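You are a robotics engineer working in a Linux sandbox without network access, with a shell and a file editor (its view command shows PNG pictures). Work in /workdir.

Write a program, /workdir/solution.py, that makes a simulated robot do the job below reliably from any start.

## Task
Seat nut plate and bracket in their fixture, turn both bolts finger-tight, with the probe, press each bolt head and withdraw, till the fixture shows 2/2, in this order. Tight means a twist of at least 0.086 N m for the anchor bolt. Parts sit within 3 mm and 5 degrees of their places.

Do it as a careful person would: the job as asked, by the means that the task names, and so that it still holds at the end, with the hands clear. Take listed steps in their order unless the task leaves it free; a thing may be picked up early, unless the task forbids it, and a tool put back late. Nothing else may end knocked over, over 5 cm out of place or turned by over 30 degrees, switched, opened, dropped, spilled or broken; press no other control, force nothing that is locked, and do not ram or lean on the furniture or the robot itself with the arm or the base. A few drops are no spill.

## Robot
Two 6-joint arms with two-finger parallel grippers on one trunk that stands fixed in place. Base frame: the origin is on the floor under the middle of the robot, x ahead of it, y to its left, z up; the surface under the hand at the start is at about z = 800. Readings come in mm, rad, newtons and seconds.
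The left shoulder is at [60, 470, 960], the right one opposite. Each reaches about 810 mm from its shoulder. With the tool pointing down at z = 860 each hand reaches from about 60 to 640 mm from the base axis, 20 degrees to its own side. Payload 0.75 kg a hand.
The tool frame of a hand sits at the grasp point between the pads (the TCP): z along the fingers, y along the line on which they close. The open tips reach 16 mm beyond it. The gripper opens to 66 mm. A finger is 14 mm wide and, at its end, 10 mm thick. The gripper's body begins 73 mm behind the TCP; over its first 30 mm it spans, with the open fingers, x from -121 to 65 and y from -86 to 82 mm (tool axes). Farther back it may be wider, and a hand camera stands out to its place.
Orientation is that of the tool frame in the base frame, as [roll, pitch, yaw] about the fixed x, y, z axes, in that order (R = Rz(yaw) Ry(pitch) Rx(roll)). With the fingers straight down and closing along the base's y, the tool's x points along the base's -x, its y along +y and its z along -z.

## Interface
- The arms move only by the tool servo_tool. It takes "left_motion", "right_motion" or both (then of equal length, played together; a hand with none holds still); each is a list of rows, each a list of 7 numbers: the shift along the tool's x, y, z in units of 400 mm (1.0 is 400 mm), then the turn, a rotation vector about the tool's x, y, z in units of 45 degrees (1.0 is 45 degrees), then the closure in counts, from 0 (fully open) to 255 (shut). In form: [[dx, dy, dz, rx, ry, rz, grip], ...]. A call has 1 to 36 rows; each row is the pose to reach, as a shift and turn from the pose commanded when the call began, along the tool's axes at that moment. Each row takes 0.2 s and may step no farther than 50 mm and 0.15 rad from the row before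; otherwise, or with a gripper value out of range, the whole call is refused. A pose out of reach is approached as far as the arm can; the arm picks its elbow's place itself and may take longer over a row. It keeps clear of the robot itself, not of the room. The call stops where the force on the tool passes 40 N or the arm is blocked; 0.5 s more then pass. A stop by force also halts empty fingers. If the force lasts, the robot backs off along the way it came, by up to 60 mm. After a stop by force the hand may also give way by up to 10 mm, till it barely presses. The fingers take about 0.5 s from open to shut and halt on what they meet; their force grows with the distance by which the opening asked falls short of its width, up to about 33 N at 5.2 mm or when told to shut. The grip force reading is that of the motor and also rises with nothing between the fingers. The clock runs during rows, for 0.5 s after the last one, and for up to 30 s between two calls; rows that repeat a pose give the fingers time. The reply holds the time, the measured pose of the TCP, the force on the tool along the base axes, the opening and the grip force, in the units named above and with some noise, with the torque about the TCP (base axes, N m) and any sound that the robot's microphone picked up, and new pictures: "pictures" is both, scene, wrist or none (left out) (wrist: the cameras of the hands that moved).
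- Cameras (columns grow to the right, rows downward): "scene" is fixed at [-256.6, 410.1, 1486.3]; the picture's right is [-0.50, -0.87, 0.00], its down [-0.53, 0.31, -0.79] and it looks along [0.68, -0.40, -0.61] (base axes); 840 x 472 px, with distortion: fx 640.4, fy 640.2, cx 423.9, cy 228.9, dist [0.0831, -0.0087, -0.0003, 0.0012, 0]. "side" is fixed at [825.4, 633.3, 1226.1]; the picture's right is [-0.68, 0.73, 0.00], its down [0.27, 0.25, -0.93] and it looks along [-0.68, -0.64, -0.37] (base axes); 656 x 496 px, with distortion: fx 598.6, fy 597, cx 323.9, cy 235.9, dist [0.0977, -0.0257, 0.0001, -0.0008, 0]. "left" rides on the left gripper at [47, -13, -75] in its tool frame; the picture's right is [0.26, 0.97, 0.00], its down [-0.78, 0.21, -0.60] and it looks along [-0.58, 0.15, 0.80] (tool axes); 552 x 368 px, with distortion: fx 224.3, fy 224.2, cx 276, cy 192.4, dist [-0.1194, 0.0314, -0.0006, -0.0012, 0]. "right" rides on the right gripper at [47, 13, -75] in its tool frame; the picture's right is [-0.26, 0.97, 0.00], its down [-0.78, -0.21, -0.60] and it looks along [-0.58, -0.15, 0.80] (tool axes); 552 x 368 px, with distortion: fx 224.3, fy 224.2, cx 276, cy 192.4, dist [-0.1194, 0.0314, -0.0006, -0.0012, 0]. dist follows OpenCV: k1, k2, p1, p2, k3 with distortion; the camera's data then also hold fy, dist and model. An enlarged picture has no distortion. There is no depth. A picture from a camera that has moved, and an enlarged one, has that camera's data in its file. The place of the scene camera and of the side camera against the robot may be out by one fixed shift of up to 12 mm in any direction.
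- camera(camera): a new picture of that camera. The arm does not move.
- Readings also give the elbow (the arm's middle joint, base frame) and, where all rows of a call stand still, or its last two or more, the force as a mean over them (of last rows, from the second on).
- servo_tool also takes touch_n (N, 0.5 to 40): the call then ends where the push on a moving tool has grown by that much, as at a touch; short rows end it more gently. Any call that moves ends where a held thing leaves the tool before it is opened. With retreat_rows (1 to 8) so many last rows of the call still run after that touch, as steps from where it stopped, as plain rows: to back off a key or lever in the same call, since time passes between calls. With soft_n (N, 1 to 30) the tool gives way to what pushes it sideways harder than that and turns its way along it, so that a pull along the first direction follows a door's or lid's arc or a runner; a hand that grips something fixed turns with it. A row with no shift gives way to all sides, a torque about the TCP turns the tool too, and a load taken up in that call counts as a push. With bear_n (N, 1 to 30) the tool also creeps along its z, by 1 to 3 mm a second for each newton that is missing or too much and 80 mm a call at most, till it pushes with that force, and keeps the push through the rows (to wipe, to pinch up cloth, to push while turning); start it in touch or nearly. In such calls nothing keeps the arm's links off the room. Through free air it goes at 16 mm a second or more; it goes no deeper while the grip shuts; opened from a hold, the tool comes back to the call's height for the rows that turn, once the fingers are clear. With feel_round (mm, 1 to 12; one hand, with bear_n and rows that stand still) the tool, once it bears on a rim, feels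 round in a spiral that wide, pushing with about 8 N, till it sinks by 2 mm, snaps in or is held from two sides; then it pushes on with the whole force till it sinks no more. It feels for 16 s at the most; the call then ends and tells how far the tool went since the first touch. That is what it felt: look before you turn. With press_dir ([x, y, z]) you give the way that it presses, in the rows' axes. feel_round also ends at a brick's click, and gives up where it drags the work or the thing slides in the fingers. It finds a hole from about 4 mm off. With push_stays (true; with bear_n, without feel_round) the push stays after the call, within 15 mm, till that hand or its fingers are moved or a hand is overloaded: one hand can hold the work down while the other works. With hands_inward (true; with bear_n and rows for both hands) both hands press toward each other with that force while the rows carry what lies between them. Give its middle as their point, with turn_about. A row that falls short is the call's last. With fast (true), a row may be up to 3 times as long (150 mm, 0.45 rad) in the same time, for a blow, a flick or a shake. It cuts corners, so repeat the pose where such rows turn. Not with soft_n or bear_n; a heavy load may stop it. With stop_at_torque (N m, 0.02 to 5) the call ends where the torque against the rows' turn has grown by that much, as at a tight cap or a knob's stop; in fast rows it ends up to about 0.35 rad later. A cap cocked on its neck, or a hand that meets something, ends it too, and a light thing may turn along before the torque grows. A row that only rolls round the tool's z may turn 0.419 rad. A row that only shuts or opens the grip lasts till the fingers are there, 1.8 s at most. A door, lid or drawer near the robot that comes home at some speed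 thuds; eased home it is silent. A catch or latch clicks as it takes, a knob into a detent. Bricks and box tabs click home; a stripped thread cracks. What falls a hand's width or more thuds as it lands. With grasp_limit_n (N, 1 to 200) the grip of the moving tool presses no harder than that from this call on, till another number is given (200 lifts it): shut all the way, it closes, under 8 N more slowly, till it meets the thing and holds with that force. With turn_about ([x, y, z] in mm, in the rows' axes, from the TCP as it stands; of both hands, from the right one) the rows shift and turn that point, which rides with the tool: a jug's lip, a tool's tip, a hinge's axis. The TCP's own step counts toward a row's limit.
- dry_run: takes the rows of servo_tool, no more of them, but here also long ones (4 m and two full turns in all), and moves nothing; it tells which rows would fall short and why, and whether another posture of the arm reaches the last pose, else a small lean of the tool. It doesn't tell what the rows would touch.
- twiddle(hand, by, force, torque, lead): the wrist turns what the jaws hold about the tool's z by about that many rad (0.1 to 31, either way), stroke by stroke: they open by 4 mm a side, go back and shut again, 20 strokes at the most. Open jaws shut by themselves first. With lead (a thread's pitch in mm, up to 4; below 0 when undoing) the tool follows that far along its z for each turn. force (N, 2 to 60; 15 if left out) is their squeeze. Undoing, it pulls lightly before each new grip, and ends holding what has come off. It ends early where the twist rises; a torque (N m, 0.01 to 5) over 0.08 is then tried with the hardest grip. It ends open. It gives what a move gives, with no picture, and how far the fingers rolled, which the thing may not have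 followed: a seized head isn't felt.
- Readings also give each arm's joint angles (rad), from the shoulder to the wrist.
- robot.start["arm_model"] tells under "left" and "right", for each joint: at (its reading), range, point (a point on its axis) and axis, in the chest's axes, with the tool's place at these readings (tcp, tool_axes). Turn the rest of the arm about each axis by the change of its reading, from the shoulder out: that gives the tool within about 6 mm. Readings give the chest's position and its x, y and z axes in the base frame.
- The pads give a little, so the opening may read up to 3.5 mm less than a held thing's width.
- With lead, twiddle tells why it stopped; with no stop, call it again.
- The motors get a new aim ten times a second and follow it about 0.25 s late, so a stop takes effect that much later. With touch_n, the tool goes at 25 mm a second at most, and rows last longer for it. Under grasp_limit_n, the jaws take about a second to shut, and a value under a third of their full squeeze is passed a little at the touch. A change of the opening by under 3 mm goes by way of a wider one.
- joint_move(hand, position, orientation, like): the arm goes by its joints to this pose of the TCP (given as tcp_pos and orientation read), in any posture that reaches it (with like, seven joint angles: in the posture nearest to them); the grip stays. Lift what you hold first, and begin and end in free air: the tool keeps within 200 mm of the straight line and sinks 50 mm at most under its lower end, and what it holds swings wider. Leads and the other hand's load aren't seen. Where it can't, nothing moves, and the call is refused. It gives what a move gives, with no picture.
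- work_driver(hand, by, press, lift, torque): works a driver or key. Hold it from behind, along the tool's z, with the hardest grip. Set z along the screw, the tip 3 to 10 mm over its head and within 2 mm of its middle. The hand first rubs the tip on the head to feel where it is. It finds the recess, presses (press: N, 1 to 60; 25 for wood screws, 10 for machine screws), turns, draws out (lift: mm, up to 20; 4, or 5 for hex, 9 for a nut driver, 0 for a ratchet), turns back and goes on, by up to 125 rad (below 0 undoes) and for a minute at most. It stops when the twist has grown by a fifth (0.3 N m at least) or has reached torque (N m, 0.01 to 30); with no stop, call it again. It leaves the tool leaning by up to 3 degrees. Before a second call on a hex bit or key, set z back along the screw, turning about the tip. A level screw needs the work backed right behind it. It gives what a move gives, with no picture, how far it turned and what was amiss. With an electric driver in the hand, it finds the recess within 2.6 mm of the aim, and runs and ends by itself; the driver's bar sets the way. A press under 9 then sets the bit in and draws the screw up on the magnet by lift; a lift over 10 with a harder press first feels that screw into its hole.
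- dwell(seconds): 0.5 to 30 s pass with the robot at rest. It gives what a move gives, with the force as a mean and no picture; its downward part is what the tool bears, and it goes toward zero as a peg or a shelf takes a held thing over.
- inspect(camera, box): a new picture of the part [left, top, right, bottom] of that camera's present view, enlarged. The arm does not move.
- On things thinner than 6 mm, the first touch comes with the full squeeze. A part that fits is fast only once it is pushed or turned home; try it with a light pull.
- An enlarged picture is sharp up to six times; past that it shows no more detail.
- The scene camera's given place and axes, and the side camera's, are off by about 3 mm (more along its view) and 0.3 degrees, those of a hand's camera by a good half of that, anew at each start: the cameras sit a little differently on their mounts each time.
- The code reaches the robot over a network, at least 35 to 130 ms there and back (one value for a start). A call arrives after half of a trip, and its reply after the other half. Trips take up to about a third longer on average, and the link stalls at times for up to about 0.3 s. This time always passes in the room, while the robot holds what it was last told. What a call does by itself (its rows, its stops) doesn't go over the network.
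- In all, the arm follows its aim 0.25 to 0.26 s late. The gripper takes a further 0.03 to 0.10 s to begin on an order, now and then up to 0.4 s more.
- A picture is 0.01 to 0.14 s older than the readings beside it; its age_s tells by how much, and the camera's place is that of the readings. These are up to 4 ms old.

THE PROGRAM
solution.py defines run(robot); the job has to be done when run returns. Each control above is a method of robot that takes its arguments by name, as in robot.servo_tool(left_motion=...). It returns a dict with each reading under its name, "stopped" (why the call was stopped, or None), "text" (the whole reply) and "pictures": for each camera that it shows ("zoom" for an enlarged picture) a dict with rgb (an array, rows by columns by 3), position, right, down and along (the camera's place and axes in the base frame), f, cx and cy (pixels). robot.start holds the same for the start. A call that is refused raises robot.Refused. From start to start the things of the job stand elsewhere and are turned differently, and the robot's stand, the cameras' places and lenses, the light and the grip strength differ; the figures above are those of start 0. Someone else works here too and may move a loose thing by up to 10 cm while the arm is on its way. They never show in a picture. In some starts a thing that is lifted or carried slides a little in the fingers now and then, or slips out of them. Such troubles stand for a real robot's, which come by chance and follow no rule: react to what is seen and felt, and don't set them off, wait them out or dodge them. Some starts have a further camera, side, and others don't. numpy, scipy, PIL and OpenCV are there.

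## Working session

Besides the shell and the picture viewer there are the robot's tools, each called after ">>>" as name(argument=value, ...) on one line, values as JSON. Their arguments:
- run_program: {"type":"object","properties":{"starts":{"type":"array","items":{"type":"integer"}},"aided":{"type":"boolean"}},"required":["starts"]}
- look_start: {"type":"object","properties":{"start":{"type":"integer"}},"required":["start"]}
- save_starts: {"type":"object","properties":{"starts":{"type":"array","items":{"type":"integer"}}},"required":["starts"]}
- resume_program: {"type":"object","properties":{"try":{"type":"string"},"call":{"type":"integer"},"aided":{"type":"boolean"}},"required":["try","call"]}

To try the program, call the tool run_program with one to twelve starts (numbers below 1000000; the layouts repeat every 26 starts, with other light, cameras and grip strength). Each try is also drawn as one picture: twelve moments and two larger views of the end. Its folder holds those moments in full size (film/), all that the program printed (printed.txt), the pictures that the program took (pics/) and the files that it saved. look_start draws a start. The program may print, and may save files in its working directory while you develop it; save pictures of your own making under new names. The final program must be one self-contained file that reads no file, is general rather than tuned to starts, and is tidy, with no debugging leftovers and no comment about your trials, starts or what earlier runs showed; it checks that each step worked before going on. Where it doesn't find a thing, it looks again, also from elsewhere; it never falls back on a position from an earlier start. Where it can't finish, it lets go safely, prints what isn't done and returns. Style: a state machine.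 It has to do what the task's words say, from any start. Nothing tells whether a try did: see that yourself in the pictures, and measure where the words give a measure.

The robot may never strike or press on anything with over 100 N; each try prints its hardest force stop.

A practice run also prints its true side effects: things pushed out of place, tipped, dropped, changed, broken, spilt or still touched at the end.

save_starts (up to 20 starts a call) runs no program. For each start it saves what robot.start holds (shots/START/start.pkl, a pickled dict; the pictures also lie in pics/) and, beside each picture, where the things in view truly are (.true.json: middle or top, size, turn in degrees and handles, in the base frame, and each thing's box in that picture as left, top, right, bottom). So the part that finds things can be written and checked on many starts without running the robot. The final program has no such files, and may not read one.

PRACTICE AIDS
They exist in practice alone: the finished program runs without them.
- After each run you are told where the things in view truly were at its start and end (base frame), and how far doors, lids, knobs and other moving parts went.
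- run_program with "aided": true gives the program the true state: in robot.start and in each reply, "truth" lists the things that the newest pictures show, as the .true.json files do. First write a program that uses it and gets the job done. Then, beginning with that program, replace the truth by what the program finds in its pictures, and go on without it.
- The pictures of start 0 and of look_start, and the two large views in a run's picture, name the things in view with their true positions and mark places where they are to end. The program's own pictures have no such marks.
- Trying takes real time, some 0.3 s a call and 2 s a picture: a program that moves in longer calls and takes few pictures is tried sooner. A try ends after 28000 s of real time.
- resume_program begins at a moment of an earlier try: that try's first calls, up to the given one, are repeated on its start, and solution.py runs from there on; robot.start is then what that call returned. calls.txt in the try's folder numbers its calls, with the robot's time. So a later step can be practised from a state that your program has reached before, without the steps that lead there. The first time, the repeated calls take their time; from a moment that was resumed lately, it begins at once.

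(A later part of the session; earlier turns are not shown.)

```bash
cd /workdir; cat src/g_arm.py src/h_eyes.py src/i_bench.py
```

```text
# ---------------------------------------------------------------- moving a soft arm precisely

class Setback(Exception):
    """A step did not work out; the state that it belongs to may be tried again."""


class Stopped(Setback):
    """The robot ended a motion by itself."""


class Arm:
    """An arm that is told true poses. It allows for its joints' offsets and for the slack that their friction leaves.

    `aim` is what the motors were last told. `edges` tells, for each joint, by how much its aim must lead it before
    it moves down or up.
    """
    OPEN = 66.0
    SCATTER = np.array([1.2, 2.0, 2.0, 2.0, 2.2, 2.2]) / 1000
    SUBSETS = np.array(list(itertools.product((False, True), repeat=6)))[1:]

    def __init__(self, robot, side, belief):
        self.robot, self.side, self.belief = robot, side, belief
        self.linkage = Linkage(robot.start, side)
        self.offsets, self.closure, self.held = np.zeros(6), 0.0, None
        self.q = self.fused(self.read_joints(robot.start), self.read_pose(robot.start))
        self.gap, self.force = robot.start[side + '_finger_gap'], np.zeros(3)
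        self.aim = self.edges = self.heading = None
        self.forget_aim()
        belief.reset(self, np.diag((np.array([1.0, 1.0, 1.0, 2.5, 2.5, 3.0]) * DEG) ** 2))

    def forget_aim(self):
        self.aim, self.edges, self.heading = self.q, np.outer((-1, 1), self.slack(self.q)), np.zeros(6)

    def slack(self, q):
        """Half the play of each joint; that of the shoulder grows with the arm's reach."""
        reach = length(self.linkage.frames(q)[4][:2, 3] - self.linkage.shoulder[:2])
        return np.array([1.8, 2 + 0.04 * reach, 6.5, 2.6, 3.2, 2.4]) / 1000

    def read_pose(self, reply):
        axes = Rotation.from_euler('xyz', reply[self.side + '_orientation']).as_matrix()
        return frame(reply[self.side + '_tcp_pos'], *axes.T)

    def read_joints(self, reply):
        return np.delete(reply[self.side + '_joint angles'], 2) * self.linkage.senses

    def fused(self, rough, pose, roughness=0.0008):
        """The joint angles that agree best with rough ones and with a reading of the tool's pose."""
        weights = np.repeat([1 / 0.08, 1 / 0.0008], 3)
        effect, miss = self.linkage.jacobian(rough) * weights[:, None], twist_between(self.linkage.tool(rough), pose) * weights
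        return rough + np.linalg.solve(effect.T @ effect + np.eye(6) / roughness ** 2, effect.T @ miss)

    def note(self, reply):
        q = self.fused(self.read_joints(reply), self.read_pose(reply))
        travel = np.minimum(np.abs(q - self.q), 0.5)
        self.belief.loosen(self, np.diag((travel + 0.2 * travel.max()) * (np.array([1, 1.5, 2, 4, 4, 3]) / 1000) ** 2))
        self.q, self.gap, self.force = q, reply[self.side + '_finger_gap'], np.array(reply[self.side + '_force'])
        return reply

    def correct(self, change):
        self.offsets = self.offsets + change

    @property
    def joints(self):
        return self.q + self.offsets

    @property
    def pose(self):
        return self.linkage.tool(self.joints)

    @property
    def jacobian(self):
        return self.linkage.jacobian(self.joints)

    def send(self, aims, **options):
        """Tells the motors these joint angles in turn, with more rows between those that lie too far apart."""
        steps = []
        for last, aim in zip([self.aim, *aims], aims):
            twist = twist_between(self.linkage.tool(last), self.linkage.tool(aim))
            most = 0.4 if (aim[:5] == last[:5]).all() else 0.135
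            steps += list(np.linspace(last, aim, int(max(length(twist[:3]) / 46, length(twist[3:]) / most)) + 2)[1:])
        for first in range(0, len(steps), 36):
            back, piece = inverse(self.linkage.tool(self.aim)), steps[first:first + 36]
            rows = [np.r_[twist_between(np.eye(4), back @ self.linkage.tool(aim)) / np.repeat([400, np.pi / 4], 3),
                          self.closure].tolist() for aim in piece]
            reply = self.note(self.robot.servo_tool(**{self.side + '_motion': rows}, **options))
            self.aim = piece[-1]
            if reply['stopped']:
                self.forget_aim()
                raise Stopped(f'the {self.side} arm {reply["stopped"]}')

    def play(self, path, touching=False):
        """Runs through true joint angles, a row each, aiming past them by the slack.

        What a joint then still lacks is put down to its friction and load, unless the hand may be touching something.
        """
        for first in range(0, len(path), 24):
            piece = np.array(path[first:first + 24]) - self.offsets
            lead, slack, run, aims = self.aim - self.q, self.slack(self.q), np.zeros(6), []
            for q, step in zip(piece, np.diff(piece, axis=0, prepend=[self.q])):
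                edges = self.edges + np.outer((-1, 1), self.slack(q) - slack)
                lead = lead + np.minimum(np.abs(step) / 0.0008, 1) * (np.where(step > 0, edges[1], edges[0]) - lead)
                run = np.where(run * step < 0, 0, run) + step
                aims.append(q + lead)
            self.send(aims + aims[-1:])
            self.edges, moved = edges, np.abs(run) > 0.0008
            self.heading = np.where(moved, np.sign(run), self.heading)
            if not touching:
                self.learn_edges((piece[-1] - self.q) * moved, run)

    def learn_edges(self, lack, run):
        """Shifts the edge that each joint ran toward; after a long run the other edge follows it."""
        ahead, joints = (run > 0).astype(int), np.arange(6)
        edge = self.edges[ahead, joints] + np.clip(lack, -0.02, 0.02) * np.interp(np.abs(lack), (0.003, 0.012), (0.35, 0.8))
        usual, share = 2 * self.slack(self.q), np.minimum(np.abs(run) / 0.04, 1)
        sign = 2 * ahead - 1
        width = np.clip(sign * (edge - self.edges[1 - ahead, joints]), 0.6 * usual, 1.4 * usual)
        self.edges[ahead, joints], self.edges[1 - ahead, joints] = edge, edge - sign * (width + share * (usual - width))

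    def paced(self, corners, pace):
        """Joint angles along straight runs between corners, at up to `pace` mm a row, easing in and out."""
        dense = np.vstack([np.linspace(a, b, 12, endpoint=False) for a, b in zip(corners, corners[1:])] + [corners[-1]])
        poses = [self.linkage.tool(q) for q in dense]
        twists = np.array([twist_between(a, b) for a, b in zip(poses, poses[1:])])
        cost = np.maximum(np.linalg.norm(twists[:, :3], axis=1), 330 * np.linalg.norm(twists[:, 3:], axis=1))
        way = np.r_[0, np.cumsum(cost + 1e-6)]
        steps = np.ones(int(way[-1] / pace) + 2)
        steps[[0, -1]] = 0.5
        marks = np.cumsum(steps) / steps.sum() * way[-1]
        return np.column_stack([np.interp(marks, way, column) for column in dense.T])

    def follow(self, corners, pace, touching=False):
        self.play(self.paced([self.joints, *corners], pace), touching)
        if not touching and length(self.miss(self.linkage.tool(corners[-1]), (0, 0, 0))[:3]) > 20:
            raise Setback(f'the {self.side} arm is held up')

    def glide(self, target, pace=12.0, touching=False):
        """Goes the straight way to a pose."""
        start = self.pose
        twist = twist_between(start, target)
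        shares = np.linspace(0, 1, int(length(twist[:3]) / 15) + 2)[1:]
        corners = self.linkage.solve(np.array([nudged(start, share * twist) for share in shares]))
        corners[:, 5] = np.unwrap(np.r_[self.joints[5], corners[:, 5]])[1:]
        self.follow(corners, pace, touching)

    def miss(self, target, point):
        """The twist from the hand to its target, about a point of the hand."""
        pose = self.pose
        return np.r_[carry(target, point) - carry(pose, point), twist_between(pose, target)[3:]]

    def settle(self, target, point=(0, 0, 10), across=0.6, upward=1.0, degrees=1.0, tries=6):
        """Closes in on a pose, each time moving just those joints whose scatter is worth it."""
        weights, edges = 1 / np.r_[across, across, upward, np.broadcast_to(degrees, 3) * DEG], self.edges.copy()
        for _ in range(tries):
            miss = self.miss(target, point) * weights
            if np.abs(miss).max() < 1:
                return
            if (self.jacobian @ (self.edges - edges).mean(axis=0))[2] < -5 and miss[2] * upward < -2:
                self.edges = edges
                raise Setback(f'the {self.side} hand rests on something')
            effect = lever(self.pose[:3, :3] @ point) @ self.jacobian * weights[:, None]
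            slack, best = self.slack(self.q), (np.inf, None)
            for subset in self.SUBSETS:
                part, step = effect[:, subset], np.zeros(6)
                step[subset] = np.linalg.solve(part.T @ part + 300 * np.eye(subset.sum()), part.T @ miss)
                scatter = np.hypot(self.SCATTER, 0.25 * slack * (step * self.heading < 0)) * subset
                cost = ((miss - effect @ step) ** 2).sum() + 0.5 * ((effect * scatter) ** 2).sum()
                best = min(best, (cost, step), key=lambda pair: pair[0])
            self.play([self.joints + best[1] * min(1, 0.03 / max(np.abs(best[1]).max(), 1e-9))])

    def circle(self, point, radius):
        """Swings a point of the hand round its aim in a level circle, from the wrist so that the push stays the same."""
        ease = np.array([0.25, 0.02, 0.05, 1, 1, 0])
        effect = (lever(self.pose[:3, :3] @ point) @ self.jacobian)[:3] * ease
        angles = np.linspace(0, 3 * np.pi, 26)
        radii = radius * np.clip(np.minimum(angles, angles[::-1]) / 1.8, 0, 1)
        ways = np.column_stack([radii * np.cos(angles), radii * np.sin(angles), 0 * angles])
        steps = np.linalg.solve(effect @ effect.T + np.diag([0, 0, 30]), ways.T).T @ effect * ease
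        self.send(list(self.aim + steps[1:]) + [self.aim])

    def roll(self, angle, **options):
        """Turns the last joint alone to this true angle."""
        aim = np.r_[self.aim[:5], angle - self.offsets[5]]
        self.send([aim] * 3, **options)

    def set_gap(self, gap):
        self.closure = float(np.clip(255 * (1 - gap / self.OPEN), 0, 255))
        self.send([self.aim] * 2)


# ---------------------------------------------------------------- cameras, and following things with them

class Camera(Body):
    """A camera, fixed or on a hand. Its pictures are taken enlarged around points of interest."""

    def __init__(self, robot, name, belief, arm=None):
        super().__init__(name)
        self.robot, self.belief, self.rider = robot, belief, arm
        picture = robot.start['pictures'][name]
        self.size = np.array(picture['rgb'].shape[1::-1])
        self.matrix = np.array([[picture['f'], 0, picture['cx']], [0, picture.get('fy', picture['f']), picture['cy']], [0, 0, 1]])
        self.distortion = np.array(picture.get('dist', np.zeros(5)), float)
        self.local = View.given_camera(picture)
        if arm is not None:
            self.local = inverse(arm.read_pose(robot.start)) @ self.local
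        self.given_mount = self.local
        belief.reset(self, spread(9, 0.4) if arm is None else spread(1.8, 0.25))

    def frame_for(self, points, border):
        """The box of the camera's own picture that holds these points, or None if they are out of its sight."""
        local = carry(inverse(self.pose), points)
        flat = np.clip(local[:, :2] / np.maximum(local[:, 2:], 1e-3), -1.6, 1.6)
        pixels = cv2.projectPoints(np.c_[flat, np.ones(len(flat))], np.zeros(3), np.zeros(3), self.matrix, self.distortion)[0][:, 0]
        pad = border * self.matrix[0, 0] / max(local[:, 2].mean(), 50)
        low, high = np.maximum(pixels.min(axis=0) - pad, 0), np.minimum(pixels.max(axis=0) + pad, self.size)
        if (high - low < 4).any():
            return None
        half = max((high - low) / self.size, key=abs).clip(1 / 6, 1) * self.size / 2
        middle = np.clip((low + high) / 2, half, self.size - half)
        return [int(round(value)) for value in (*(middle - half), *(middle + half))]

    def shoot(self, points=None, border=10):
        box_ = [0, 0, *self.size.tolist()] if points is None else self.frame_for(np.atleast_2d(points), border)
        if box_ is None:
            return None
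        picture = self.robot.inspect(camera=self.name, box=box_)['pictures']['zoom']
        if self.rider is not None:
            self.rider.q = self.rider.fused(self.rider.q, View.given_camera(picture) @ inverse(self.given_mount), 0.002)
        view = View(picture, self.pose)
        view.source = self
        return view

    def calibrate(self):
        """Finds where the camera sits on its hand from where it sees the fingers."""
        tool, fingers = self.rider.pose, finger_shape(self.rider.gap)
        view = self.shoot(carry(tool, fingers.corners[fingers.corners[:, 2] > 0]), 14)
        view.camera = self.local
        links = [(self, -lever(-self.local[:3, 3]))]
        doubt = self.belief.doubt(links) + spread(0.3, 0.1)
        rough = view.search(fingers, [np.eye(4)], 6, 0.4)
        fit = view.refine(fingers, rough[0].pose, np.eye(4), doubt, 3) if rough else Fit(None)
        if fit.support > 0.5:
            self.belief.learn(links, doubt, twist_between(np.eye(4), fit.pose), fit.information)
        return fit.support > 0.5


# ---------------------------------------------------------------- the bench: its things, and the room between them

FRONT, BACK, RIGHT_END, LEFT_END = -117.5, 152.0, -350.0, 460.0     # the free strip of the bench, about the fixture
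FURNITURE = Shape([box((FRONT, 600), (-570, 1200), (-40, 0)), box((BACK + 2, 600), (-290, 290), (0, 12)),
                   box((172, 600), (-570, 1200), (0, 64)), box((220, 280), (-280, -205), (0, 130)),
                   box((220, 280), (205, 280), (0, 130)), box((200, 600), (560, 1200), (0, 420))], 200)
ROBOT_BEAM = Shape([box((-200, 195), (-640, 640), (600, 845))], 200)
UNSEEN = Shape([box((215, 1000), (-1000, 1000), (600, TABLE + 185))], 400)       # wherever the probe might stand


def lattice(x, y, z, step):
    """Points on the faces of a box."""
    points = np.array(list(itertools.product(*(np.linspace(a, b, int(abs(b - a) / step) + 2) for a, b in (x, y, z)))))
    return points[((points == points.min(axis=0)) | (points == points.max(axis=0))).any(axis=1)]


def hand_cloud():
    """Rows of point, wanted clearance, and the side to which the point moves as the fingers open."""
    rows = []
    for z, half, thick in ((16.2, 7.7, 10), (12, 7.7, 10), (8, 7.7, 10), (3, 7.7, 10), (-3, 7.7, 10.5), (-10, 9, 13),
                           (-18, 19, 24), (-26, 19, 24), (-35, 19, 24), (-45, 28, 26), (-57, 28, 26), (-70, 28, 26)):
        outline = np.unique(lattice((-half, half), (0 if z > -15 else 3, thick), (z, z), 4 if z > -15 else 8), axis=0)
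        rows += [(x, side * y, z, np.interp(z, (-60, -30, 0), (4, 2, 1.8)), side) for x, y, _ in outline for side in (1, -1)]
    for x, y, z in (((-40, 30), (-86, 86), (-110, -73)), ((25, 66), (-32, 32), (-110, -72)),
                    ((-122, -35), (-40, 40), (-165, -88)), ((-45, 35), (-45, 45), (-200, -110))):
        rows += [(*point, 7, 0) for point in lattice(x, y, z, 19)]
    return np.array(rows)


HAND = hand_cloud()


class Bench:
    """Knows where the things are, keeps that up from pictures, and tells how much room a motion has."""

    def __init__(self, belief):
        self.belief = belief
        self.fixture, self.holder, self.block = Body('fixture', FIXTURE), Body('holder', HOLDER), Body('block', BLOCK)
        self.plate, self.bracket, self.probe = Body('nut plate', PLATE), Body('bracket', BRACKET), Body('probe', PROBE)
        self.bolts = [Body('first bolt', BOLT), Body('second bolt', BOLT)]
        self.things = [self.fixture, self.holder, self.block, self.plate, self.bracket, self.probe, *self.bolts]

    def set_down(self, thing, pose, mm, degrees):
        if thing.rider is not None:
            thing.rider.held = None
        thing.local, thing.rider = pose, None
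        self.belief.reset(thing, spread(mm, degrees))

    def take_up(self, thing, arm, local):
        thing.local, thing.rider, arm.held = local, arm, thing
        self.belief.reset(thing, spread((1.5, 0.8, 1.5), (3, 4, 3)))

    def blockers(self, view, seen=None):
        """What may stand between a camera and a thing."""
        found = [(thing.shape, thing.pose, 0.6) for thing in self.things if thing.found and thing is not seen]
        arm = view.source.rider
        return found + ([] if arm is None else [(finger_shape(arm.gap, whole=True), arm.pose, 0.8)])

    def track(self, thing, view, least=0.45):
        """Fits a thing near where it is expected; a good fit goes into the belief."""
        if view is None:
            return False
        view.camera, view.blockers = view.source.pose, self.blockers(view, thing)
        expected = thing.pose
        origin = expected[:3, 3]
        links = thing.links(origin) + [(part, -link) for part, link in view.source.links(origin)]
        distance = length(thing.middle - view.eye)
        doubt = self.belief.doubt(links) + spread(np.array([1, 1, 5]) * (0.06 + distance / 1500), 0.2, view.camera)
        fit = view.locate(thing.shape, expected, doubt)
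        if fit.support < least or fit.seen < 0.1:
            return False
        self.belief.learn(links, doubt, twist_between(expected, fit.pose), fit.information)
        return True

    def obstacles(self, without=()):
        fixed = [(ROBOT_BEAM, np.eye(4))] + ([(FURNITURE, self.fixture.pose)] if self.fixture.found else [])
        fixed += [] if self.probe.found else [(UNSEEN, np.eye(4))]
        return fixed + [(thing.shape, thing.pose) for thing in self.things
                        if thing.found and thing.rider is None and thing not in without]

    @staticmethod
    def clearance(points, wanted, obstacles, enough=12.0):
        """By how much the points clear the obstacles beyond what each of them wants, counted up to `enough`."""
        least = enough
        for shape, pose in obstacles:
            local = carry(inverse(pose), points)
            near = np.maximum(shape.low - local, local - shape.high).max(axis=1) < wanted + least
            for solid in shape.solids if near.any() else ():
                close = np.flatnonzero(near)
                close = close[np.maximum(solid.low - local[close], local[close] - solid.high).max(axis=1) < wanted[close] + least]
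                if len(close):
                    least = min(least, (solid.distance(local[close]) - wanted[close]).min())
        return least

    @staticmethod
    def arm_cloud(arm, q, gap, held=None):
        """Points of an arm, its hand and what that holds, with the clearance that each wants."""
        frames = arm.linkage.frames(q)
        elbow, wrist = frames[2][:3, 3], frames[4][:3, 3]
        links = np.vstack([np.linspace((arm.linkage.shoulder + elbow) / 2, elbow, 6), np.linspace(elbow, wrist, 12)])
        points = [carry(frames[-1], HAND[:, :3] + np.outer(HAND[:, 4], Y * gap / 2)), links]
        wanted = [HAND[:, 3], np.full(len(links), 45.0)]
        if held is not None:
            points.append(carry(frames[-1] @ held.local, held.shape.cloud))
            wanted.append(np.full(len(held.shape.cloud), 1.0))
        return np.vstack(points), np.concatenate(wanted)
```

```bash
cd /workdir; cat src/j_planner.py src/k_scout.py src/l_hands.py
```

```text
# ---------------------------------------------------------------- choosing grasps and ways

DOWN = np.diag([-1.0, 1.0, -1.0, 1.0])
LEANS = np.arange(-8, 9) * 8 * DEG
BOLT_ON_TIP, BOLT_HEAD_UP, BOLT_HEAD_DOWN, BOLT_ON_HEAD = np.array([0, 68, 112, 180]) * DEG
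STANCES = {BOLT: (BOLT_ON_TIP, BOLT_HEAD_UP, BOLT_HEAD_DOWN, BOLT_ON_HEAD), PROBE: (0, 88.5 * DEG)}

# where the pads go, how far behind the fingers' ends, the width there, a cost, the room for each finger on letting go
SPOTS = {PLATE: [((0, y, 8.5), 5, 23.8, abs(y) / 6, 3.5) for y in (0, -12, 12)],
         BRACKET: [((29.5, y, 25), 4, 3, abs(y) / 6, 3) for y in (0, -12, 12)],
         BOLT: [((0, 0, 23.2), 3.5, 16, 0, 3.5), ((0, 0, 17), 4.5, 22, 2, 3)],
         PROBE: [((0, 0, 140), 6, 32, 0, 5), ((0, 0, 110), 6, 32, 1.5, 5)]}


class Grasp:
    """The tool's pose in a thing's frame, the thing's width there, and the room that each finger gets on letting go."""

    def __init__(self, hold, width, cost, release):
        self.hold, self.width, self.cost, self.release = hold, width, cost, release


class Leg:
    """One pick and place: which arm, which grasp and opening, where the thing goes, and whether it only stops there."""

    def __init__(self, cost=np.inf, arm=None, grasp=None, opening=None, goal=None):
        self.cost, self.arm, self.grasp, self.opening, self.goal, self.relay = cost, arm, grasp, opening, goal, False


def grasps_on(shape, pose):
    """The ways to grip a thing that lies so: the fingers close level, and the tool may lean about that line."""
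    axis = pose[:3, 2]
    if shape in (PLATE, BRACKET):
        closings = [pose[:3, 0], -pose[:3, 0]]
    elif abs(axis[2]) > np.cos(25 * DEG):
        closings = [pose[:3, :3] @ (np.cos(a), np.sin(a), 0) for a in np.arange(0, 360, 30) * DEG]
    else:
        closings = [unit(np.cross(Z, axis)), unit(np.cross(axis, Z))]
    found, back = [], inverse(pose)
    for closing, lean in itertools.product(closings, LEANS):
        approach = turn(closing * lean)[:3, :3] @ unit(closing[2] * closing - Z)
        axes = np.cross(closing, approach), closing, approach
        for point, depth, *rest in SPOTS[shape]:
            found.append(Grasp(back @ frame(carry(pose, point), *axes) @ shift(0, 0, depth - 16.2), *rest))
    return found


def turned_copies(shape, pose):
    """The poses in which a thing serves equally well."""
    count = {PLATE: 2, BRACKET: 1}.get(shape, 24)
    return np.array([pose @ turn(Z * 2 * np.pi * k / count) for k in range(count)])


def resting(shape, x, y, heading=0.0, tilt=0.0, level=TABLE):
    """A thing's pose on the bench, its middle at x, y and its z tilted toward the heading."""
    pose = turn(Z * heading) @ turn(Y * tilt)
    middle = carry(pose, shape.middle)
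    return shift(x - middle[0], y - middle[1], level - carry(pose, shape.corners)[:, 2].min()) @ pose


def tilt_of(pose):
    return float(np.arccos(np.clip(pose[2, 2], -1, 1)))


def heading_of(pose):
    """Where a tilted thing's z points, or an upright one's x."""
    return float(np.arctan2(*pose[1::-1, 2 if 20 * DEG < tilt_of(pose) < 160 * DEG else 0]))


class Planner:
    EXTRA_LEG = 5.0
    CORNERS = np.array([(x, y, z) for x, y, z in ((66, 32, -72), (-122, 40, -88), (30, 86, -73), (-40, 86, -73))
                        for y in (y, -y)])

    def __init__(self, bench, arms):
        self.bench, self.arms = bench, arms

    def strain(self, arm, tools, upright=1.0):
        """How ill these poses suit an arm: by their lean, its stretch and its joints' ends. Out of reach is infinite."""
        linkage = arm.linkage
        q = linkage.solve(tools) - arm.offsets
        spare = np.minimum(linkage.spare_reach(tools), linkage.spare_reach(shift(0, 0, 25) @ tools))
        lean = np.arccos(np.clip(-tools[..., 2, 2], -1, 1))
        lowest = (tools[..., 2, :3] @ self.CORNERS.T).min(axis=-1) + tools[..., 2, 3]
        cost = upright * (lean / 0.45) ** 2 + (np.maximum(75 - spare, 0) / 42) ** 2 + (q[..., 5] / 2.4) ** 4 + (q[..., 3] / 1.5) ** 2
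        unfit = (spare < 10) | (q[..., 4] < 0.3) | ((q < linkage.low + 0.15) | (q > linkage.high - 0.15)).any(axis=-1)
        return np.where(unfit | (lowest < TABLE + 7), np.inf, cost)

    def room(self, arm, q, gap, obstacles, held=None, enough=12.0):
        return self.bench.clearance(*self.bench.arm_cloud(arm, q, gap, held), obstacles, enough)

    def tightness(self, arm, tool, gap, obstacles):
        """A cost for the little room that a hand has at a pose, above it, and on its way back from it."""
        least = np.inf
        for pose in (tool, tool @ shift(0, 0, -18), tool @ shift(0, 0, -45), shift(0, 0, 25) @ tool):
            points, wanted = self.bench.arm_cloud(arm, arm.linkage.solve(pose), gap)
            if self.bench.clearance(points, wanted, obstacles, 0.1) < 0:
                return np.inf
            high = points[:, 2] > tool[2, 3] - 4
            least = min(least, self.bench.clearance(points[high], wanted[high], obstacles, 8))
        return ((8 - least) / 5) ** 2

    def opening(self, arm, shape, pose, grasp, obstacles):
        """How wide to open for a grasp, and what it costs."""
        tool = pose @ grasp.hold
        points, _ = self.bench.arm_cloud(arm, arm.linkage.solve(tool), grasp.width + 3.5)
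        if self.bench.clearance(points, np.full(len(points), 1.0), [(shape, pose)], 0.1) < 0:
            return np.inf, None
        for room, cost in ((8, 0), (4, 1.5)):
            cost += self.tightness(arm, tool, grasp.width + 2 * room, obstacles)
            if cost < np.inf:
                return cost, grasp.width + 2 * room
        return np.inf, None

    def best_end(self, arm, grasp, goals, obstacles, bound=np.inf, extra=0.0):
        """The goal, of several, at which this grasp costs least, and that cost."""
        tools = goals @ grasp.hold
        costs, best = self.strain(arm, tools) + extra, (bound, None)
        for index in np.argsort(costs)[:24]:
            if costs[index] >= best[0]:
                break
            cost = costs[index] + self.tightness(arm, tools[index], grasp.width + 2 * grasp.release, obstacles)
            if cost < best[0]:
                best = cost, goals[index]
        return best

    def direct(self, thing, pose, goals, extra=0.0, ignore=(), bound=40.0):
        """The cheapest single pick and place from a pose to any of the goals."""
        grasps, obstacles = grasps_on(thing.shape, pose), self.bench.obstacles([thing, *ignore])
        holds, options = np.array([grasp.hold for grasp in grasps]), []
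        for arm in self.arms:
            starts = self.strain(arm, pose @ holds) + [grasp.cost for grasp in grasps]
            starts += 0.1 * np.abs(arm.linkage.solve(pose @ holds) - arm.joints).max(axis=1)
            for index in np.flatnonzero(starts < bound):
                end = (self.strain(arm, goals @ holds[index]) + extra).min()
                options.append((starts[index] + end, starts[index], arm, grasps[index]))
        best = Leg(bound)
        for least, start, arm, grasp in sorted(options, key=lambda option: option[0]):
            if least >= best.cost:
                break
            cost, opening = self.opening(arm, thing.shape, pose, grasp, obstacles)
            if least + cost < best.cost:
                end, goal = self.best_end(arm, grasp, goals, obstacles, best.cost - start - cost, extra)
                if goal is not None:
                    best = Leg(start + cost + end, arm, grasp, opening, goal)
        return best if best.arm else Leg()

    def free_places(self, thing, tilt):
        """Poses in which a thing can rest on the bench, clear of the others and of the bench's edge."""
        shape, fixture = thing.shape, self.bench.fixture.pose
        obstacles = [pair for pair in self.bench.obstacles([thing]) if pair[0] is not FURNITURE]
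        count = 1 if tilt == 0 and shape in STANCES else 12
        stances = [resting(shape, 0, 0, 2 * np.pi * k / count, tilt) for k in range(count)]
        places, margin = [], 30 if shape in STANCES else 12
        for x, y, stance in itertools.product(range(-70, 111, 36), range(-300, 441, 40), stances):
            pose = shift(*carry(fixture, (x, y, 0))[:2], 0) @ stance
            cloud = carry(pose, shape.cloud)
            depth = carry(inverse(fixture), cloud)[:, 0]
            if FRONT + margin < depth.min() and depth.max() < BACK - margin:
                if self.bench.clearance(cloud, np.full(len(cloud), margin), obstacles, 0.1) > 0:
                    places += [pose @ turn(Z * k * np.pi / 6) for k in range(12 // count)]
        return np.array(places).reshape(-1, 4, 4)

    def onward_costs(self, shape, places, goals):
        """For each place, a low estimate of the cost of going on from there to the goals, or to a better stance."""
        grasps = grasps_on(shape, places[0])
        holds, best = np.array([grasp.hold for grasp in grasps]), np.full(len(places), np.inf)
        for arm in self.arms:
            if goals is None:
                ends = self.strain(arm, (places @ inverse(places[0]) @ self.righted(places[0]))[:, None] @ holds) + self.EXTRA_LEG
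            else:
                ends = self.strain(arm, goals[:, None] @ holds).min(axis=0)
            best = np.minimum(best, (self.strain(arm, places[:, None] @ holds) + ends + [g.cost for g in grasps]).min(axis=1))
        return best

    @staticmethod
    def righted(pose):
        """A bolt that lies head down, tipped over its flange to lie head up."""
        return resting(BOLT, *carry(pose, BOLT.middle)[:2], heading_of(pose), BOLT_HEAD_UP)

    def relay(self, thing, goals, tilt, bound):
        """The first leg of a way to the goals by a stop on the bench in this stance."""
        places = self.free_places(thing, tilt)
        if not len(places):
            return Leg()
        final = tilt < 90 * DEG
        onward = self.onward_costs(thing.shape, places, goals if final else None) + self.EXTRA_LEG
        for _ in range(12):
            leg = self.direct(thing, thing.pose, places, onward, bound=bound)
            if leg.arm is None:
                break
            index = int(np.abs(places - leg.goal).sum(axis=(1, 2)).argmin())
            cost = self.direct(thing, leg.goal, goals if final else self.righted(leg.goal)[None]).cost
            cost += self.EXTRA_LEG * (1 if final else 2)
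            if cost < onward[index] + 2:
                leg.relay = True
                return leg
            alike = (np.linalg.norm(places[:, :3, 3] - leg.goal[:3, 3], axis=1) < 45) & (places[:, :3, 2] @ leg.goal[:3, 2] > 0.8)
            onward[alike] = np.maximum(onward[alike], min(cost, onward[index] + 6))
            onward[index] = cost
        return Leg()

    def next_leg(self, thing, goals):
        """The next pick and place toward the goals: straight there, or to a stop from where the way is better."""
        best = self.direct(thing, thing.pose, goals)
        for tilt in STANCES[BOLT][:3] if thing.shape is BOLT else (0,):
            if best.cost > self.EXTRA_LEG + 3 and tilt <= max(tilt_of(thing.pose) + 10 * DEG, BOLT_HEAD_UP):
                best = min(best, self.relay(thing, goals, tilt, min(best.cost, 60)), key=lambda leg: leg.cost)
        return best

    def route(self, arm, target):
        """Joint angles along a way to a pose: straight, as low as has room, and drawn in toward the shoulder if need be."""
        linkage, obstacles = arm.linkage, self.bench.obstacles()
        margin = 11.0 if arm.held else 24.0
        first, last = arm.joints, linkage.solve(target, spare=3)
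        ends = linkage.tool(first), linkage.tool(last)

        def room(q):
            return self.room(arm, q, arm.gap, obstacles, arm.held, margin)

        def raised(index, height, pull):
            pose = linkage.tool(first + shares[index] * (last - first))
            spot = ends[0][:3, 3] + shares[index] * (ends[1][:3, 3] - ends[0][:3, 3])
            inward = unit((linkage.shoulder - spot) * [1, 1, 0]) * pull * min(1, 4 * shares[index], 4 - 4 * shares[index])
            q = linkage.solve(shift(spot + inward + Z * height - pose[:3, 3]) @ pose, spare=8)
            rolled = first[5] + shares[index] * (last[5] - first[5])
            return np.r_[q[:5], np.clip(rolled + wrapped(q[5] - rolled), -2.97, 2.97)]

        at_ends = room(first), room(last)
        if at_ends[1] < -1:
            raise Setback(f'the {arm.side} arm has no room where it is to go')
        way = max(length(ends[1][:3, 3] - ends[0][:3, 3]), 130 * np.abs(last - first)[3:].max())
        shares = np.linspace(0, 1, int(way / 14) + 2)
        wanted = np.minimum(margin, np.minimum(at_ends[0] + 0.3 * way * shares, at_ends[1] + 0.3 * way * (1 - shares))) - 1
        best = (-np.inf, None)
        for pull in (0, 70, 150):
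            heights = np.zeros(len(shares))
            for index in range(1, len(shares) - 1):
                while heights[index] < 260 and room(raised(index, heights[index], pull)) < wanted[index]:
                    heights[index] += 7 + 0.25 * heights[index]
            heights = np.minimum(np.maximum.accumulate(heights), np.maximum.accumulate(heights[::-1])[::-1])
            heights = np.max([np.pad(heights, 2)[k:k + len(heights)] for k in range(5)], axis=0)
            path = [raised(index, height, pull) for index, height in enumerate(heights)]
            lack = min(room(q) - want for q, want in zip(path, wanted))
            best = max(best, (lack, path + [last]), key=lambda pair: pair[0])
            if lack > -2:
                break
        if best[0] < 3 - margin:
            raise Setback(f'the {arm.side} arm has no free way')
        return best[1]


# ---------------------------------------------------------------- looking for things

class Scout:
    """Carries the hands' cameras about and finds the things on the bench."""
    SIGHT = unit(np.array([-0.15, 0.0, 1.0]))       # the middle of what a hand's camera sees past the fingers

    def __init__(self, robot):
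        self.robot, self.belief = robot, Belief()
        self.bench = Bench(self.belief)
        self.arms = [Arm(robot, side, self.belief) for side in ('left', 'right')]
        self.cameras = {arm: Camera(robot, arm.side, self.belief, arm) for arm in self.arms}
        self.fixed_cameras = [Camera(robot, name, self.belief) for name in ('scene', 'side') if name in robot.start['pictures']]
        self.planner = Planner(self.bench, self.arms)

    @staticmethod
    def rest_pose(arm):
        return shift(arm.linkage.shoulder + (230, 0, 130)) @ DOWN

    def at_rest(self, arm):
        return length(arm.pose[:3, 3] - self.rest_pose(arm)[:3, 3]) < 40

    def park(self, arm):
        if not self.at_rest(arm):
            arm.follow(self.planner.route(arm, self.rest_pose(arm)), 40)

    def travel(self, arm, target):
        for other in self.arms:
            if other is not arm:
                self.park(other)
        arm.follow(self.planner.route(arm, target), 14 if arm.held else 40)

    def go_see(self, point, distance, arms=None, along=-Z, turned=0.0, thing=None):
        """Brings a hand's camera to where it sees a point: if it can, along that direction and turned so about it."""
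        aims = np.array([turn(Z * heading) @ turn(Y * tilt) @ turn(Z * (roll - heading)) @ DOWN
                         for tilt in np.array([0, 15, 30, 45]) * DEG for heading in np.arange(12 if tilt else 1) * 30 * DEG
                         for roll in np.arange(8) * 45 * DEG])
        sights = aims[:, :3, :3] @ self.SIGHT
        wishes = 12 * (1 - sights @ along) + 1.5 * (1 + aims[:, :2, 0] @ (np.cos(turned), np.sin(turned)))
        options = []
        for arm, stretch in itertools.product(arms or self.arms, (1, 1.25, 1.6)):
            poses = shift(point) @ aims @ shift(-self.cameras[arm].local[:3, 3] - stretch * distance * self.SIGHT)
            costs = self.planner.strain(arm, poses, upright=0) + wishes + 5 * (stretch - 1) + 1.0 * self.at_rest(arm)
            options += [(cost, arm, pose) for cost, pose in zip(costs, poses) if cost < np.inf]
        obstacles = self.bench.obstacles()
        solids = [(other.shape, inverse(other.pose)) for other in self.bench.things
                  if other.found and other.rider is None and other is not thing]
        for _, arm, pose in sorted(options, key=lambda option: option[0]):
            eye = carry(pose, self.cameras[arm].local[:3, 3])
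            target = (point + 12 * unit(eye - point))[None]
            if any(shape.hides(carry(back, eye), carry(back, target), 4)[0] for shape, back in solids):
                continue
            if self.bench.clearance(*self.bench.arm_cloud(arm, arm.linkage.solve(pose), arm.gap, arm.held), obstacles) >= 12:
                self.travel(arm, pose)
                return arm
        raise Setback('no hand can get a view of the place')

    def look(self, arm, *things, border=12):
        """One picture around some things, and whether each was found in it."""
        view = self.cameras[arm].shoot(np.vstack([carry(thing.pose, thing.shape.corners) for thing in things]), border)
        return [self.bench.track(thing, view) for thing in things]

    def picture(self, camera, points=None, border=10):
        view = camera.shoot(points, border)
        if view is not None:
            view.blockers = self.bench.blockers(view)
        return view

    def find_fixture(self):
        """Looks along the bench till the fixture shows."""
        fixture = self.bench.fixture
        for turns, x, y in itertools.product((np.arange(-2, 3), np.arange(-60, 60)), (400, 500, 320), (0, 220, -220)):
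            arm = self.go_see(np.array([x, y, TABLE]), 400)
            view = self.picture(self.cameras[arm], [(x, y, TABLE)], 260)
            places = [(x + dx, y + dy, TABLE) for dx in (-80, 0, 80) for dy in range(-200, 201, 100)]
            top = view.from_above(np.array(places), 170, 0.8)
            fits = [fit for place in places for fit in
                    top.search(FIXTURE, [shift(place) @ turn(Z * k * 3 * DEG) for k in turns], 55, 2.5, level=True)[:1]]
            for fit in sorted(fits, key=lambda fit: -fit.support * min(fit.seen + 0.3, 1))[:2]:
                say('   fixture candidate', fit.pose[:3, 3], fit.support, fit.seen)
                self.bench.set_down(fixture, fit.pose, (40, 40, 0.3), (0.1, 0.1, 4))
                if self.calibrate_on_fixture(arm, fit):
                    return True
                fixture.local = None
        return False


# ---------------------------------------------------------------- picking up and putting down

class Hands:
    """The two arms at the bench."""

    def __init__(self, robot):
        self.robot, self.belief = robot, Belief()
        self.bench = Bench(self.belief)
        self.arms = [Arm(robot, side, self.belief) for side in ('left', 'right')]
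        self.cameras = {arm: Camera(robot, arm.side, self.belief, arm) for arm in self.arms}
        self.planner = Planner(self.bench, self.arms)

    def rest_pose(self, arm):
        return shift(arm.linkage.shoulder + (230, 0, 130)) @ DOWN

    def travel(self, arm, target):
        for other in self.arms:
            if other is not arm:
                self.park(other)
        arm.follow(self.planner.route(arm, target), 12 if arm.held else 40)

    def park(self, arm):
        if length(arm.pose[:3, 3] - self.rest_pose(arm)[:3, 3]) > 40:
            arm.follow(self.planner.route(arm, self.rest_pose(arm)), 40)

    def look(self, arm, *things, border=12):
        """One picture around some things, and whether each was found in it."""
        view = self.cameras[arm].shoot(np.vstack([carry(thing.pose, thing.shape.corners) for thing in things]), border)
        return [self.bench.track(thing, view) for thing in things]

    def pick(self, thing, leg):
        arm, grasp = leg.arm, leg.grasp

        def tool(back):
            return thing.pose @ grasp.hold @ shift(0, 0, -back)
        arm.set_gap(leg.opening)
        self.travel(arm, tool(60))
        self.belief.loosen(thing, spread((3, 3, 0), (0, 0, 3)))
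        if not self.look(arm, thing, border=20)[0]:
            raise Setback(f'the {thing.name} is not where it was')
        arm.glide(tool(22))
        self.look(arm, thing)
        arm.settle(tool(14), across=1.0, upward=2.5, degrees=1.5)
        arm.glide(tool(1), pace=5)
        arm.settle(tool(0), across=0.5, upward=0.8, degrees=1.0)
        self.look(arm, thing)
        arm.settle(tool(0), across=0.6, upward=0.8, degrees=1.2)
        local = inverse(arm.pose) @ thing.pose
        arm.set_gap(0, grasp_limit_n=200)
        self.bench.take_up(thing, arm, local)
        self.look(arm, thing)
        arm.glide(shift(0, 0, 18) @ arm.pose, pace=5)
        self.belief.loosen(thing, spread(1, 3))
        self.look(arm, thing)

    def put(self, thing, goal, entry, marks, stop=-2.5):
        arm = thing.rider

        def tool(up):
            return shift(0, 0, up) @ goal() @ inverse(thing.local)
        self.travel(arm, tool(entry + 20))
        self.belief.loosen(thing, spread(1, 2))
        self.look(arm, *marks, thing)
        point = thing.local[:3, 3]
        arm.glide(tool(entry + 9), pace=6)
        for attempt in range(5):
            self.look(arm, *marks, thing)
            arm.glide(tool(entry + 4), pace=2)
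            arm.settle(tool(entry + 3), point, across=0.35, upward=1.8, degrees=(0.9, 0.9, 0.3))
            arm.glide(tool(entry - 5), pace=1.5, touching=True)
            say('   first', tw(twist_between(goal(), thing.pose)), arm.force)
            if thing.pose[2, 3] - goal()[2, 3] < entry - 2:
                arm.glide(tool(stop), pace=1.5, touching=True)
                say('   second', tw(twist_between(goal(), thing.pose)), arm.force)
                break
            arm.glide(tool(entry + 9), pace=3)
        self.look(arm, *marks, thing)

    def release(self, thing, grasp):
        arm, pose = thing.rider, thing.pose
        arm.set_gap(arm.gap + 2 * grasp.release + 1)
        self.bench.set_down(thing, pose, 1.5, 2)
        arm.glide(arm.pose @ shift(0, 0, -35), pace=6)
```

```bash
cd /workdir; cat prog.py plantest.py mk.py tools.py reach.py; cat test3.py
```

```text
import pickle,time,traceback
LOG=open('log.txt','w')
def say(*a,**k): print(*a,file=LOG,flush=True,**k)
np.set_printoptions(linewidth=200,suppress=True,precision=2)
def tw(t): return np.r_[t[:3],t[3:]/DEG].round(2)
class Spy:
    def __init__(s,r): s.r=r; s.start=r.start; s.Refused=r.Refused; s.n=0; s.truth=r.start.get('truth')
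    def __getattr__(s,k):
        def f(**kw):
            s.n+=1; r=getattr(s.r,k)(**kw); s.truth=r.get('truth',s.truth)
            extra=[x for x in r['text'].split('\n') if not x.startswith(('left_','right_','chest','t:','taken','stops so far')) and 'joints allow' not in x and 'of its own' not in x]
            if extra: say('   ',s.n,k,'TEXT',extra)
            return r
        return f
SPY=None
def draw(view,items,text):
    im=view.rgb[:,:,::-1].copy()
    for n,(shape,pose) in enumerate(items):
        for p in view.outline(shape,pose)[1]: cv2.circle(im,tuple(np.round(p*16).astype(int).tolist()),10,[(0,0,255),(0,200,0)][n],-1,cv2.LINE_AA,4)
    cv2.putText(im,text,(5,22),0,.7,(0,0,0),4); cv2.putText(im,text,(5,22),0,.7,(0,255,255),1)
    return im
_locate=View.locate; NAMES={FIXTURE:'fix',LOADED_FIXTURE:'fixL',PLATE:'plate',BRACKET:'bracket',BOLT:'bolt',PROBE:'probe',HOLDER:'holder',BLOCK:'block'}
def locate(v,shape,expected,doubt):
    f=_locate(v,shape,expected,doubt); n=NAMES.get(shape,'?')
    say('   ',SPY.n,'fit',n,'sup %.2f seen %.2f'%(f.support,f.seen),tw(twist_between(expected,f.pose)),'sd',tw(np.sqrt(np.diag(doubt))))
    cv2.imwrite('f%03d_%s.jpg'%(SPY.n,n),draw(v,[(shape,f.pose)],'%d %s %.2f'%(SPY.n,n,f.support)))
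    return f
View.locate=locate
_settle=Arm.settle
def settle(a,target,point=(0,0,10),**k):
    n=SPY.n; m0=a.miss(target,point); r=_settle(a,target,point,**k); say('   ',SPY.n,'settle',SPY.n-n,tw(m0),'->',tw(a.miss(target,point)),'z %.1f'%a.pose[2,3],'F',a.force); return r
Arm.settle=settle
_gap=Arm.set_gap
def set_gap(a,gap,**k): _gap(a,gap,**k); say('   ',SPY.n,'gap asked %.1f got %.1f'%(gap,a.gap))
Arm.set_gap=set_gap
def from_truth(H,truth):
    b=H.bench; bolts=iter(b.bolts); rng=np.random.default_rng(0)
    for x in truth:
        t={'bracket fixture':b.fixture,'nut plate':b.plate,'anchor bracket':b.bracket,'probe':b.probe,'bolt block':b.block}.get(x['name']) or (next(bolts) if x['name']=='anchor bolt' else None)
        if t: b.set_down(t,shift(*x['centre'][:2],800)@turn(Z*(x['yaw']+90)*DEG),(2,2,.3),(.2,.2,20 if t.shape is BOLT else 1))
    b.set_down(b.holder,b.fixture.pose@shift(57.5,-190,0),1,.3)
def run(robot):
    global SPY
    SPY=Spy(robot)
    try: test(SPY)
    except Exception: say(traceback.format_exc()); print('EXC')
_play=Arm.play
def play(a,path,*p,**k):
    q0=a.joints.copy()
    try: _play(a,path,*p,**k)
    finally:
        if VERBOSE: say('     ',SPY.n,'play',len(path),'go',tw(twist_between(a.linkage.tool(q0),a.linkage.tool(path[-1])))[:3].round(1),'left',tw(twist_between(a.pose,a.linkage.tool(path[-1]))).round(1),'dq',((path[-1]-q0)*1000).round().astype(int),'e',((path[-1]-a.joints)*1000).round().astype(int),'F',a.force.round().astype(int))
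Arm.play=play
VERBOSE=True
import pickle,time,sys
from tools import src
from reach import things
exec(src(*'abcdefghij'))
np.set_printoptions(linewidth=200,suppress=True,precision=0)
class R: pass
def world(s):
    r=R(); r.start=pickle.load(open(f'shots/{s}/start.pkl','rb')); be=Belief(); b=Bench(be); arms=[Arm(r,k,be) for k in('left','right')]
    bolts=iter(b.bolts)
    for x in things(s):
        t={'bracket fixture':b.fixture,'nut plate':b.plate,'anchor bracket':b.bracket,'probe':b.probe,'bolt block':b.block}.get(x['name']) or (next(bolts,None) if x['name']=='anchor bolt' else None)
        if t:
            tilt=x.get('tilt',0)*DEG if t.shape in STANCES else 0
            if t is b.probe: tilt=0
            b.set_down(t,resting(t.shape,*x['centre'][:2],(x['yaw']+90)*DEG,tilt if tilt>.5 else 0),1,1)
    b.set_down(b.holder,b.fixture.pose@shift(57.5,-190,0),1,.3)
    return b,Planner(b,arms)
if __name__=='__main__':
  for s in map(int,sys.argv[1:]):
    b,P=world(s); F=b.fixture.pose; out=[]; t0=time.time()
    for t,rel in ((b.plate,shift(NEST_X,0,DECK)),(b.bracket,shift(BRACKET_X,0,REST+9.5)),(b.bolts[0],shift(NEST_X,30,REST-2)),(b.bolts[1],shift(NEST_X,-30,REST-2)),(b.probe,shift(NEST_X,30,38)),(b.probe,shift(NEST_X,-30,38))):
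        if not t.found: out.append(t.name+' unseen'); continue
        o=t.name[:7]+':'
        for k in range(4):
            leg=P.next_leg(t,turned_copies(t.shape,F@rel))
            if leg.arm is None: o+=' NONE'; break
            ln=lambda T:np.degrees(np.arccos(np.clip(-T[2,2],-1,1)))
            o+=' %s%.0f(%d/%d w%d)'%(leg.arm.side[0],leg.cost,round(ln(t.pose@leg.grasp.hold)),round(ln(leg.goal@leg.grasp.hold)),leg.grasp.width)
            if leg.relay: o+='>%d@%d,%d'%(round(tilt_of(leg.goal)/DEG),*(leg.goal[:2,3]-F[:2,3]))
            if leg.relay or t is not b.probe: t.local=leg.goal
            if not leg.relay: break
        if t is b.bracket: t.local=F@shift(BRACKET_X,0,REST)
        out.append(o)
    print(s,'%.0fs'%(time.time()-t0),' | '.join(out),flush=True)
import sys
from tools import src
names=sys.argv[1] if len(sys.argv)>1 else ''
open('solution.py','w').write(src(*names)+''.join('\n'+open(f).read() for f in sys.argv[2:]))
import glob,pickle
def src(*names):
    return ''.join(open(f).read() for f in sorted(glob.glob('/workdir/src/*.py')) if not names or f.split('/')[-1][0] in names)
from grid import grid
import cv2,numpy as np
def draw(view,items,k=1.0,text=None):
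    im=cv2.resize(view.rgb[:,:,::-1],None,fx=k,fy=k,interpolation=cv2.INTER_CUBIC)
    for n,(shape,pose) in enumerate(items):
        _,px,nr,w,dark,_=view.outline(shape,pose)
        for p,d in zip(px,dark):
            cv2.circle(im,tuple(np.round(((p+.5)*k-.5)*16).astype(int).tolist()),14,[(0,0,255),(0,200,0),(255,0,255),(255,128,0)][n%4],-1,cv2.LINE_AA,4)
    if text: cv2.putText(im,text,(5,22),0,.7,(0,0,0),4); cv2.putText(im,text,(5,22),0,.7,(0,255,255),1)
    return im
def rect(view,pose,xr,yr,k=5,gridmm=10):
    xs=np.arange(xr[0],xr[1],1/k); ys=np.arange(yr[1],yr[0],-1/k)
    P=np.stack([*np.meshgrid(xs,ys),np.zeros((len(ys),len(xs)))],-1)@pose[:3,:3].T+pose[:3,3]
    im=cv2.remap(view.rgb[:,:,::-1],view.project(P).astype(np.float32),None,cv2.INTER_CUBIC)
    o=im.copy()
    for x in range(int(np.ceil(xr[0]/gridmm))*gridmm,int(xr[1]),gridmm):
        u=int(round((x-xr[0])*k)); cv2.line(o,(u,0),(u,9999),(0,0,255),1); cv2.putText(im,str(x),(u+2,12),0,.4,(255,0,0),1);cv2.putText(o,str(x),(u+2,12),0,.4,(255,0,0),1)
    for y in range(int(np.ceil(yr[0]/gridmm))*gridmm,int(yr[1]),gridmm):
        v=int(round((yr[1]-y)*k)); cv2.line(o,(0,v),(9999,v),(0,0,255),1); cv2.putText(im,str(y),(2,v-2),0,.4,(255,0,0),1);cv2.putText(o,str(y),(2,v-2),0,.4,(255,0,0),1)
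    return cv2.addWeighted(im,.65,o,.35,0)
import json,glob,pickle,numpy as np
def things(s):
    th={}
    for c in ['scene','right','left','side']:
        try: t=json.load(open(f'shots/{s}/pics/000_{c}.true.json'))['things']
        except: continue
        for x in t: th[(x['name'],tuple(x['centre']))]=x
    return [th[k] for k in sorted(th)]
if __name__=='__main__':
  for s in range(26):
    T=things(s); out=f'{s:2d} '
    for n in ('bracket fixture','nut plate','anchor bracket','anchor bolt','probe'):
        for x in T:
            if x['name']==n:
                c=np.array(x['centre'])
                if n=='bracket fixture': c=c-[20,0,0]
                out+=f"{n[-7:]:>7} L{np.hypot(c[0]-60,c[1]-470):3.0f} R{np.hypot(c[0]-60,c[1]+470):3.0f}{'*' if x['tilt'] else ' '}|"
    print(out)
VERBOSE=False
def test(robot):
    H=Hands(robot); b=H.bench; from_truth(H,robot.start['truth'])
    for a in H.arms[::-1]:
        H.travel(a,shift(0,0,-110)@H.rest_pose(a)@shift(-90,0,0)); say('calib',H.cameras[a].calibrate(),H.cameras[a].local[:3,3])
        for dx,yaw,z in ((-70,0,200),(-40,-.9,150),(-40,.9,150)):
            T=b.fixture.pose@shift(dx,0,z)@turn(Z*yaw)@DOWN
            d=(a.linkage.shoulder-T[:3,3])*[1,1,0]; 
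            if length(d)>500: T=shift(unit(d)*(length(d)-500))@T
            H.travel(a,T); H.look(a,b.fixture,border=30)
    def tru(name,near=None):
        robot.camera(camera='scene'); t1=robot.truth
        xs=[x for x in t1 if x['name']==name]
        if near is not None: xs.sort(key=lambda x:length(np.array(x['centre'])-near))
        return xs[0]
    def wiggle(arm,thing,goal,z):
        for r in (2.5,):
            T=shift(0,0,z)@goal@inverse(thing.local)
            P=[shift(r*np.cos(t)*min(1,t/2,(4*np.pi-t)/2),r*np.sin(t)*min(1,t/2,(4*np.pi-t)/2),0)@T for t in np.linspace(0,4*np.pi,22)]
            arm.play(arm.linkage.solve(np.array(P)),touching=True)
    def move(thing,rel0,entry,marks,stop=-2.5):
      for attempt in range(5):
       try:
        t=time.time(); up=shift(0,0,max(stop,0)); leg=H.planner.direct(thing,thing.pose,turned_copies(thing.shape,b.fixture.pose@up@rel0))
        say('PLAN',thing.name,leg.cost,leg.arm.side,'%.1fs'%(time.time()-t),'lean',np.degrees(np.arccos(-leg.grasp.hold[2,2])))
        rel=inverse(b.fixture.pose@up)@leg.goal
        H.pick(thing,leg); say('in hand',tw(twist_between(inverse(leg.grasp.hold),thing.local)))
        if leg.arm.gap<1: raise Setback('empty')
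        H.put(thing,lambda:b.fixture.pose@rel,entry,marks,stop); say('at',tw(twist_between(b.fixture.pose@rel,thing.pose)),'in hand',tw(twist_between(inverse(leg.grasp.hold),thing.local)))
        if thing is b.plate: wiggle(leg.arm,thing,b.fixture.pose@rel,-2)
        H.release(thing,leg.grasp); b.set_down(thing,b.fixture.pose@rel,1,1); H.look(leg.arm,*marks,thing); say('left at',tw(twist_between(b.fixture.pose@rel,thing.pose)))
        return leg.arm
       except Setback as e:
        a=leg.arm; say('SETBACK',e); a.set_gap(max(a.gap+10,20)); thing.rider=None; a.held=None; a.glide(shift(0,0,60)@a.pose)
        x=tru({'bracket':'anchor bracket','nut plate':'nut plate'}.get(thing.name,'anchor bolt'),a.pose[:3,3]); say('truth',x['centre'],x['tilt'])
        b.set_down(thing,shift(*x['centre'][:2],800)@turn(Z*(x['yaw']+90)*DEG),(2,2,.3),(.2,.2,1))
      raise Setback('gave up')
    move(b.plate,shift(NEST_X,0,DECK),6.8,[b.fixture])
    move(b.bracket,shift(BRACKET_X,0,REST),16.8,[b.fixture],9.5)
    b.fixture.shape=LOADED_FIXTURE
    b.bolts.sort(key=lambda t:-t.pose[1,3])
    for bolt,y in zip(b.bolts,(HOLE_Y,-HOLE_Y)):
        a=move(bolt,shift(NEST_X,y,REST-2),4.2,[b.fixture,b.bracket])
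        def tool(z,yaw=0): return shift(bolt.pose[0,3],bolt.pose[1,3],z)@turn(Z*yaw)@DOWN
        a.set_gap(24); z=800+24+19.5+16.2
        H.travel(a,tool(z+25)); H.look(a,b.fixture,bolt); a.glide(tool(z+1),pace=3); a.settle(tool(z))
        H.look(a,b.fixture,bolt)
        def truth():
            H.cameras[a].shoot(carry(bolt.pose,BOLT.corners),15)
            xs=[x for x in robot.truth if x['name']=='anchor bolt']; xs.sort(key=lambda x:length(np.array(x['centre'])-bolt.middle))
            return [(x['centre'],x['yaw'],x['tilt']) for x in xs][:1]
        def roll(to,dz=0,**k):
            d=to-a.aim[5]; n=int(abs(d)/.4)+1
            rows=[[0,0,dz*i/n/400,0,0,d*i/n/(np.pi/4),a.closure] for i in range(1,n+1)]
            r=a.note(robot.servo_tool(**{a.side+'_motion':rows+rows[-1:]*2},**k))
            a.aim=a.aim.copy(); a.aim[5]=to
            if r['stopped']: a.forget_aim()
            say('roll',a.q[5].round(2),'off',(a.pose[:3,3]-bolt.pose[:3,3]),a.gap,a.force,r[a.side+'_moment'],r['t'])
            return r['stopped']
        for k in range(14):
            roll(-2.4)
            T=shift(*bolt.pose[:2,3],0)@shift(0,0,bolt.pose[2,3]+20+16.2)@turn(Z*np.arctan2(-a.pose[1,0],-a.pose[0,0]))@DOWN
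            a.settle(T,across=.7,upward=.8,degrees=1.5)
            a.set_gap(0); st=roll(2.4,stop_at_torque=.2); a.set_gap(23)
            t=truth(); say('truth',t)
            bolt.local[2,3]=t[0][0][2]-13
            if st: break
        a.glide(shift(0,0,60)@a.pose)
    for c in('scene','side'):
        if c in robot.start['pictures']: Camera(robot,c,H.belief).shoot(carry(b.fixture.pose,[NEST_X,0,30]),70)
```

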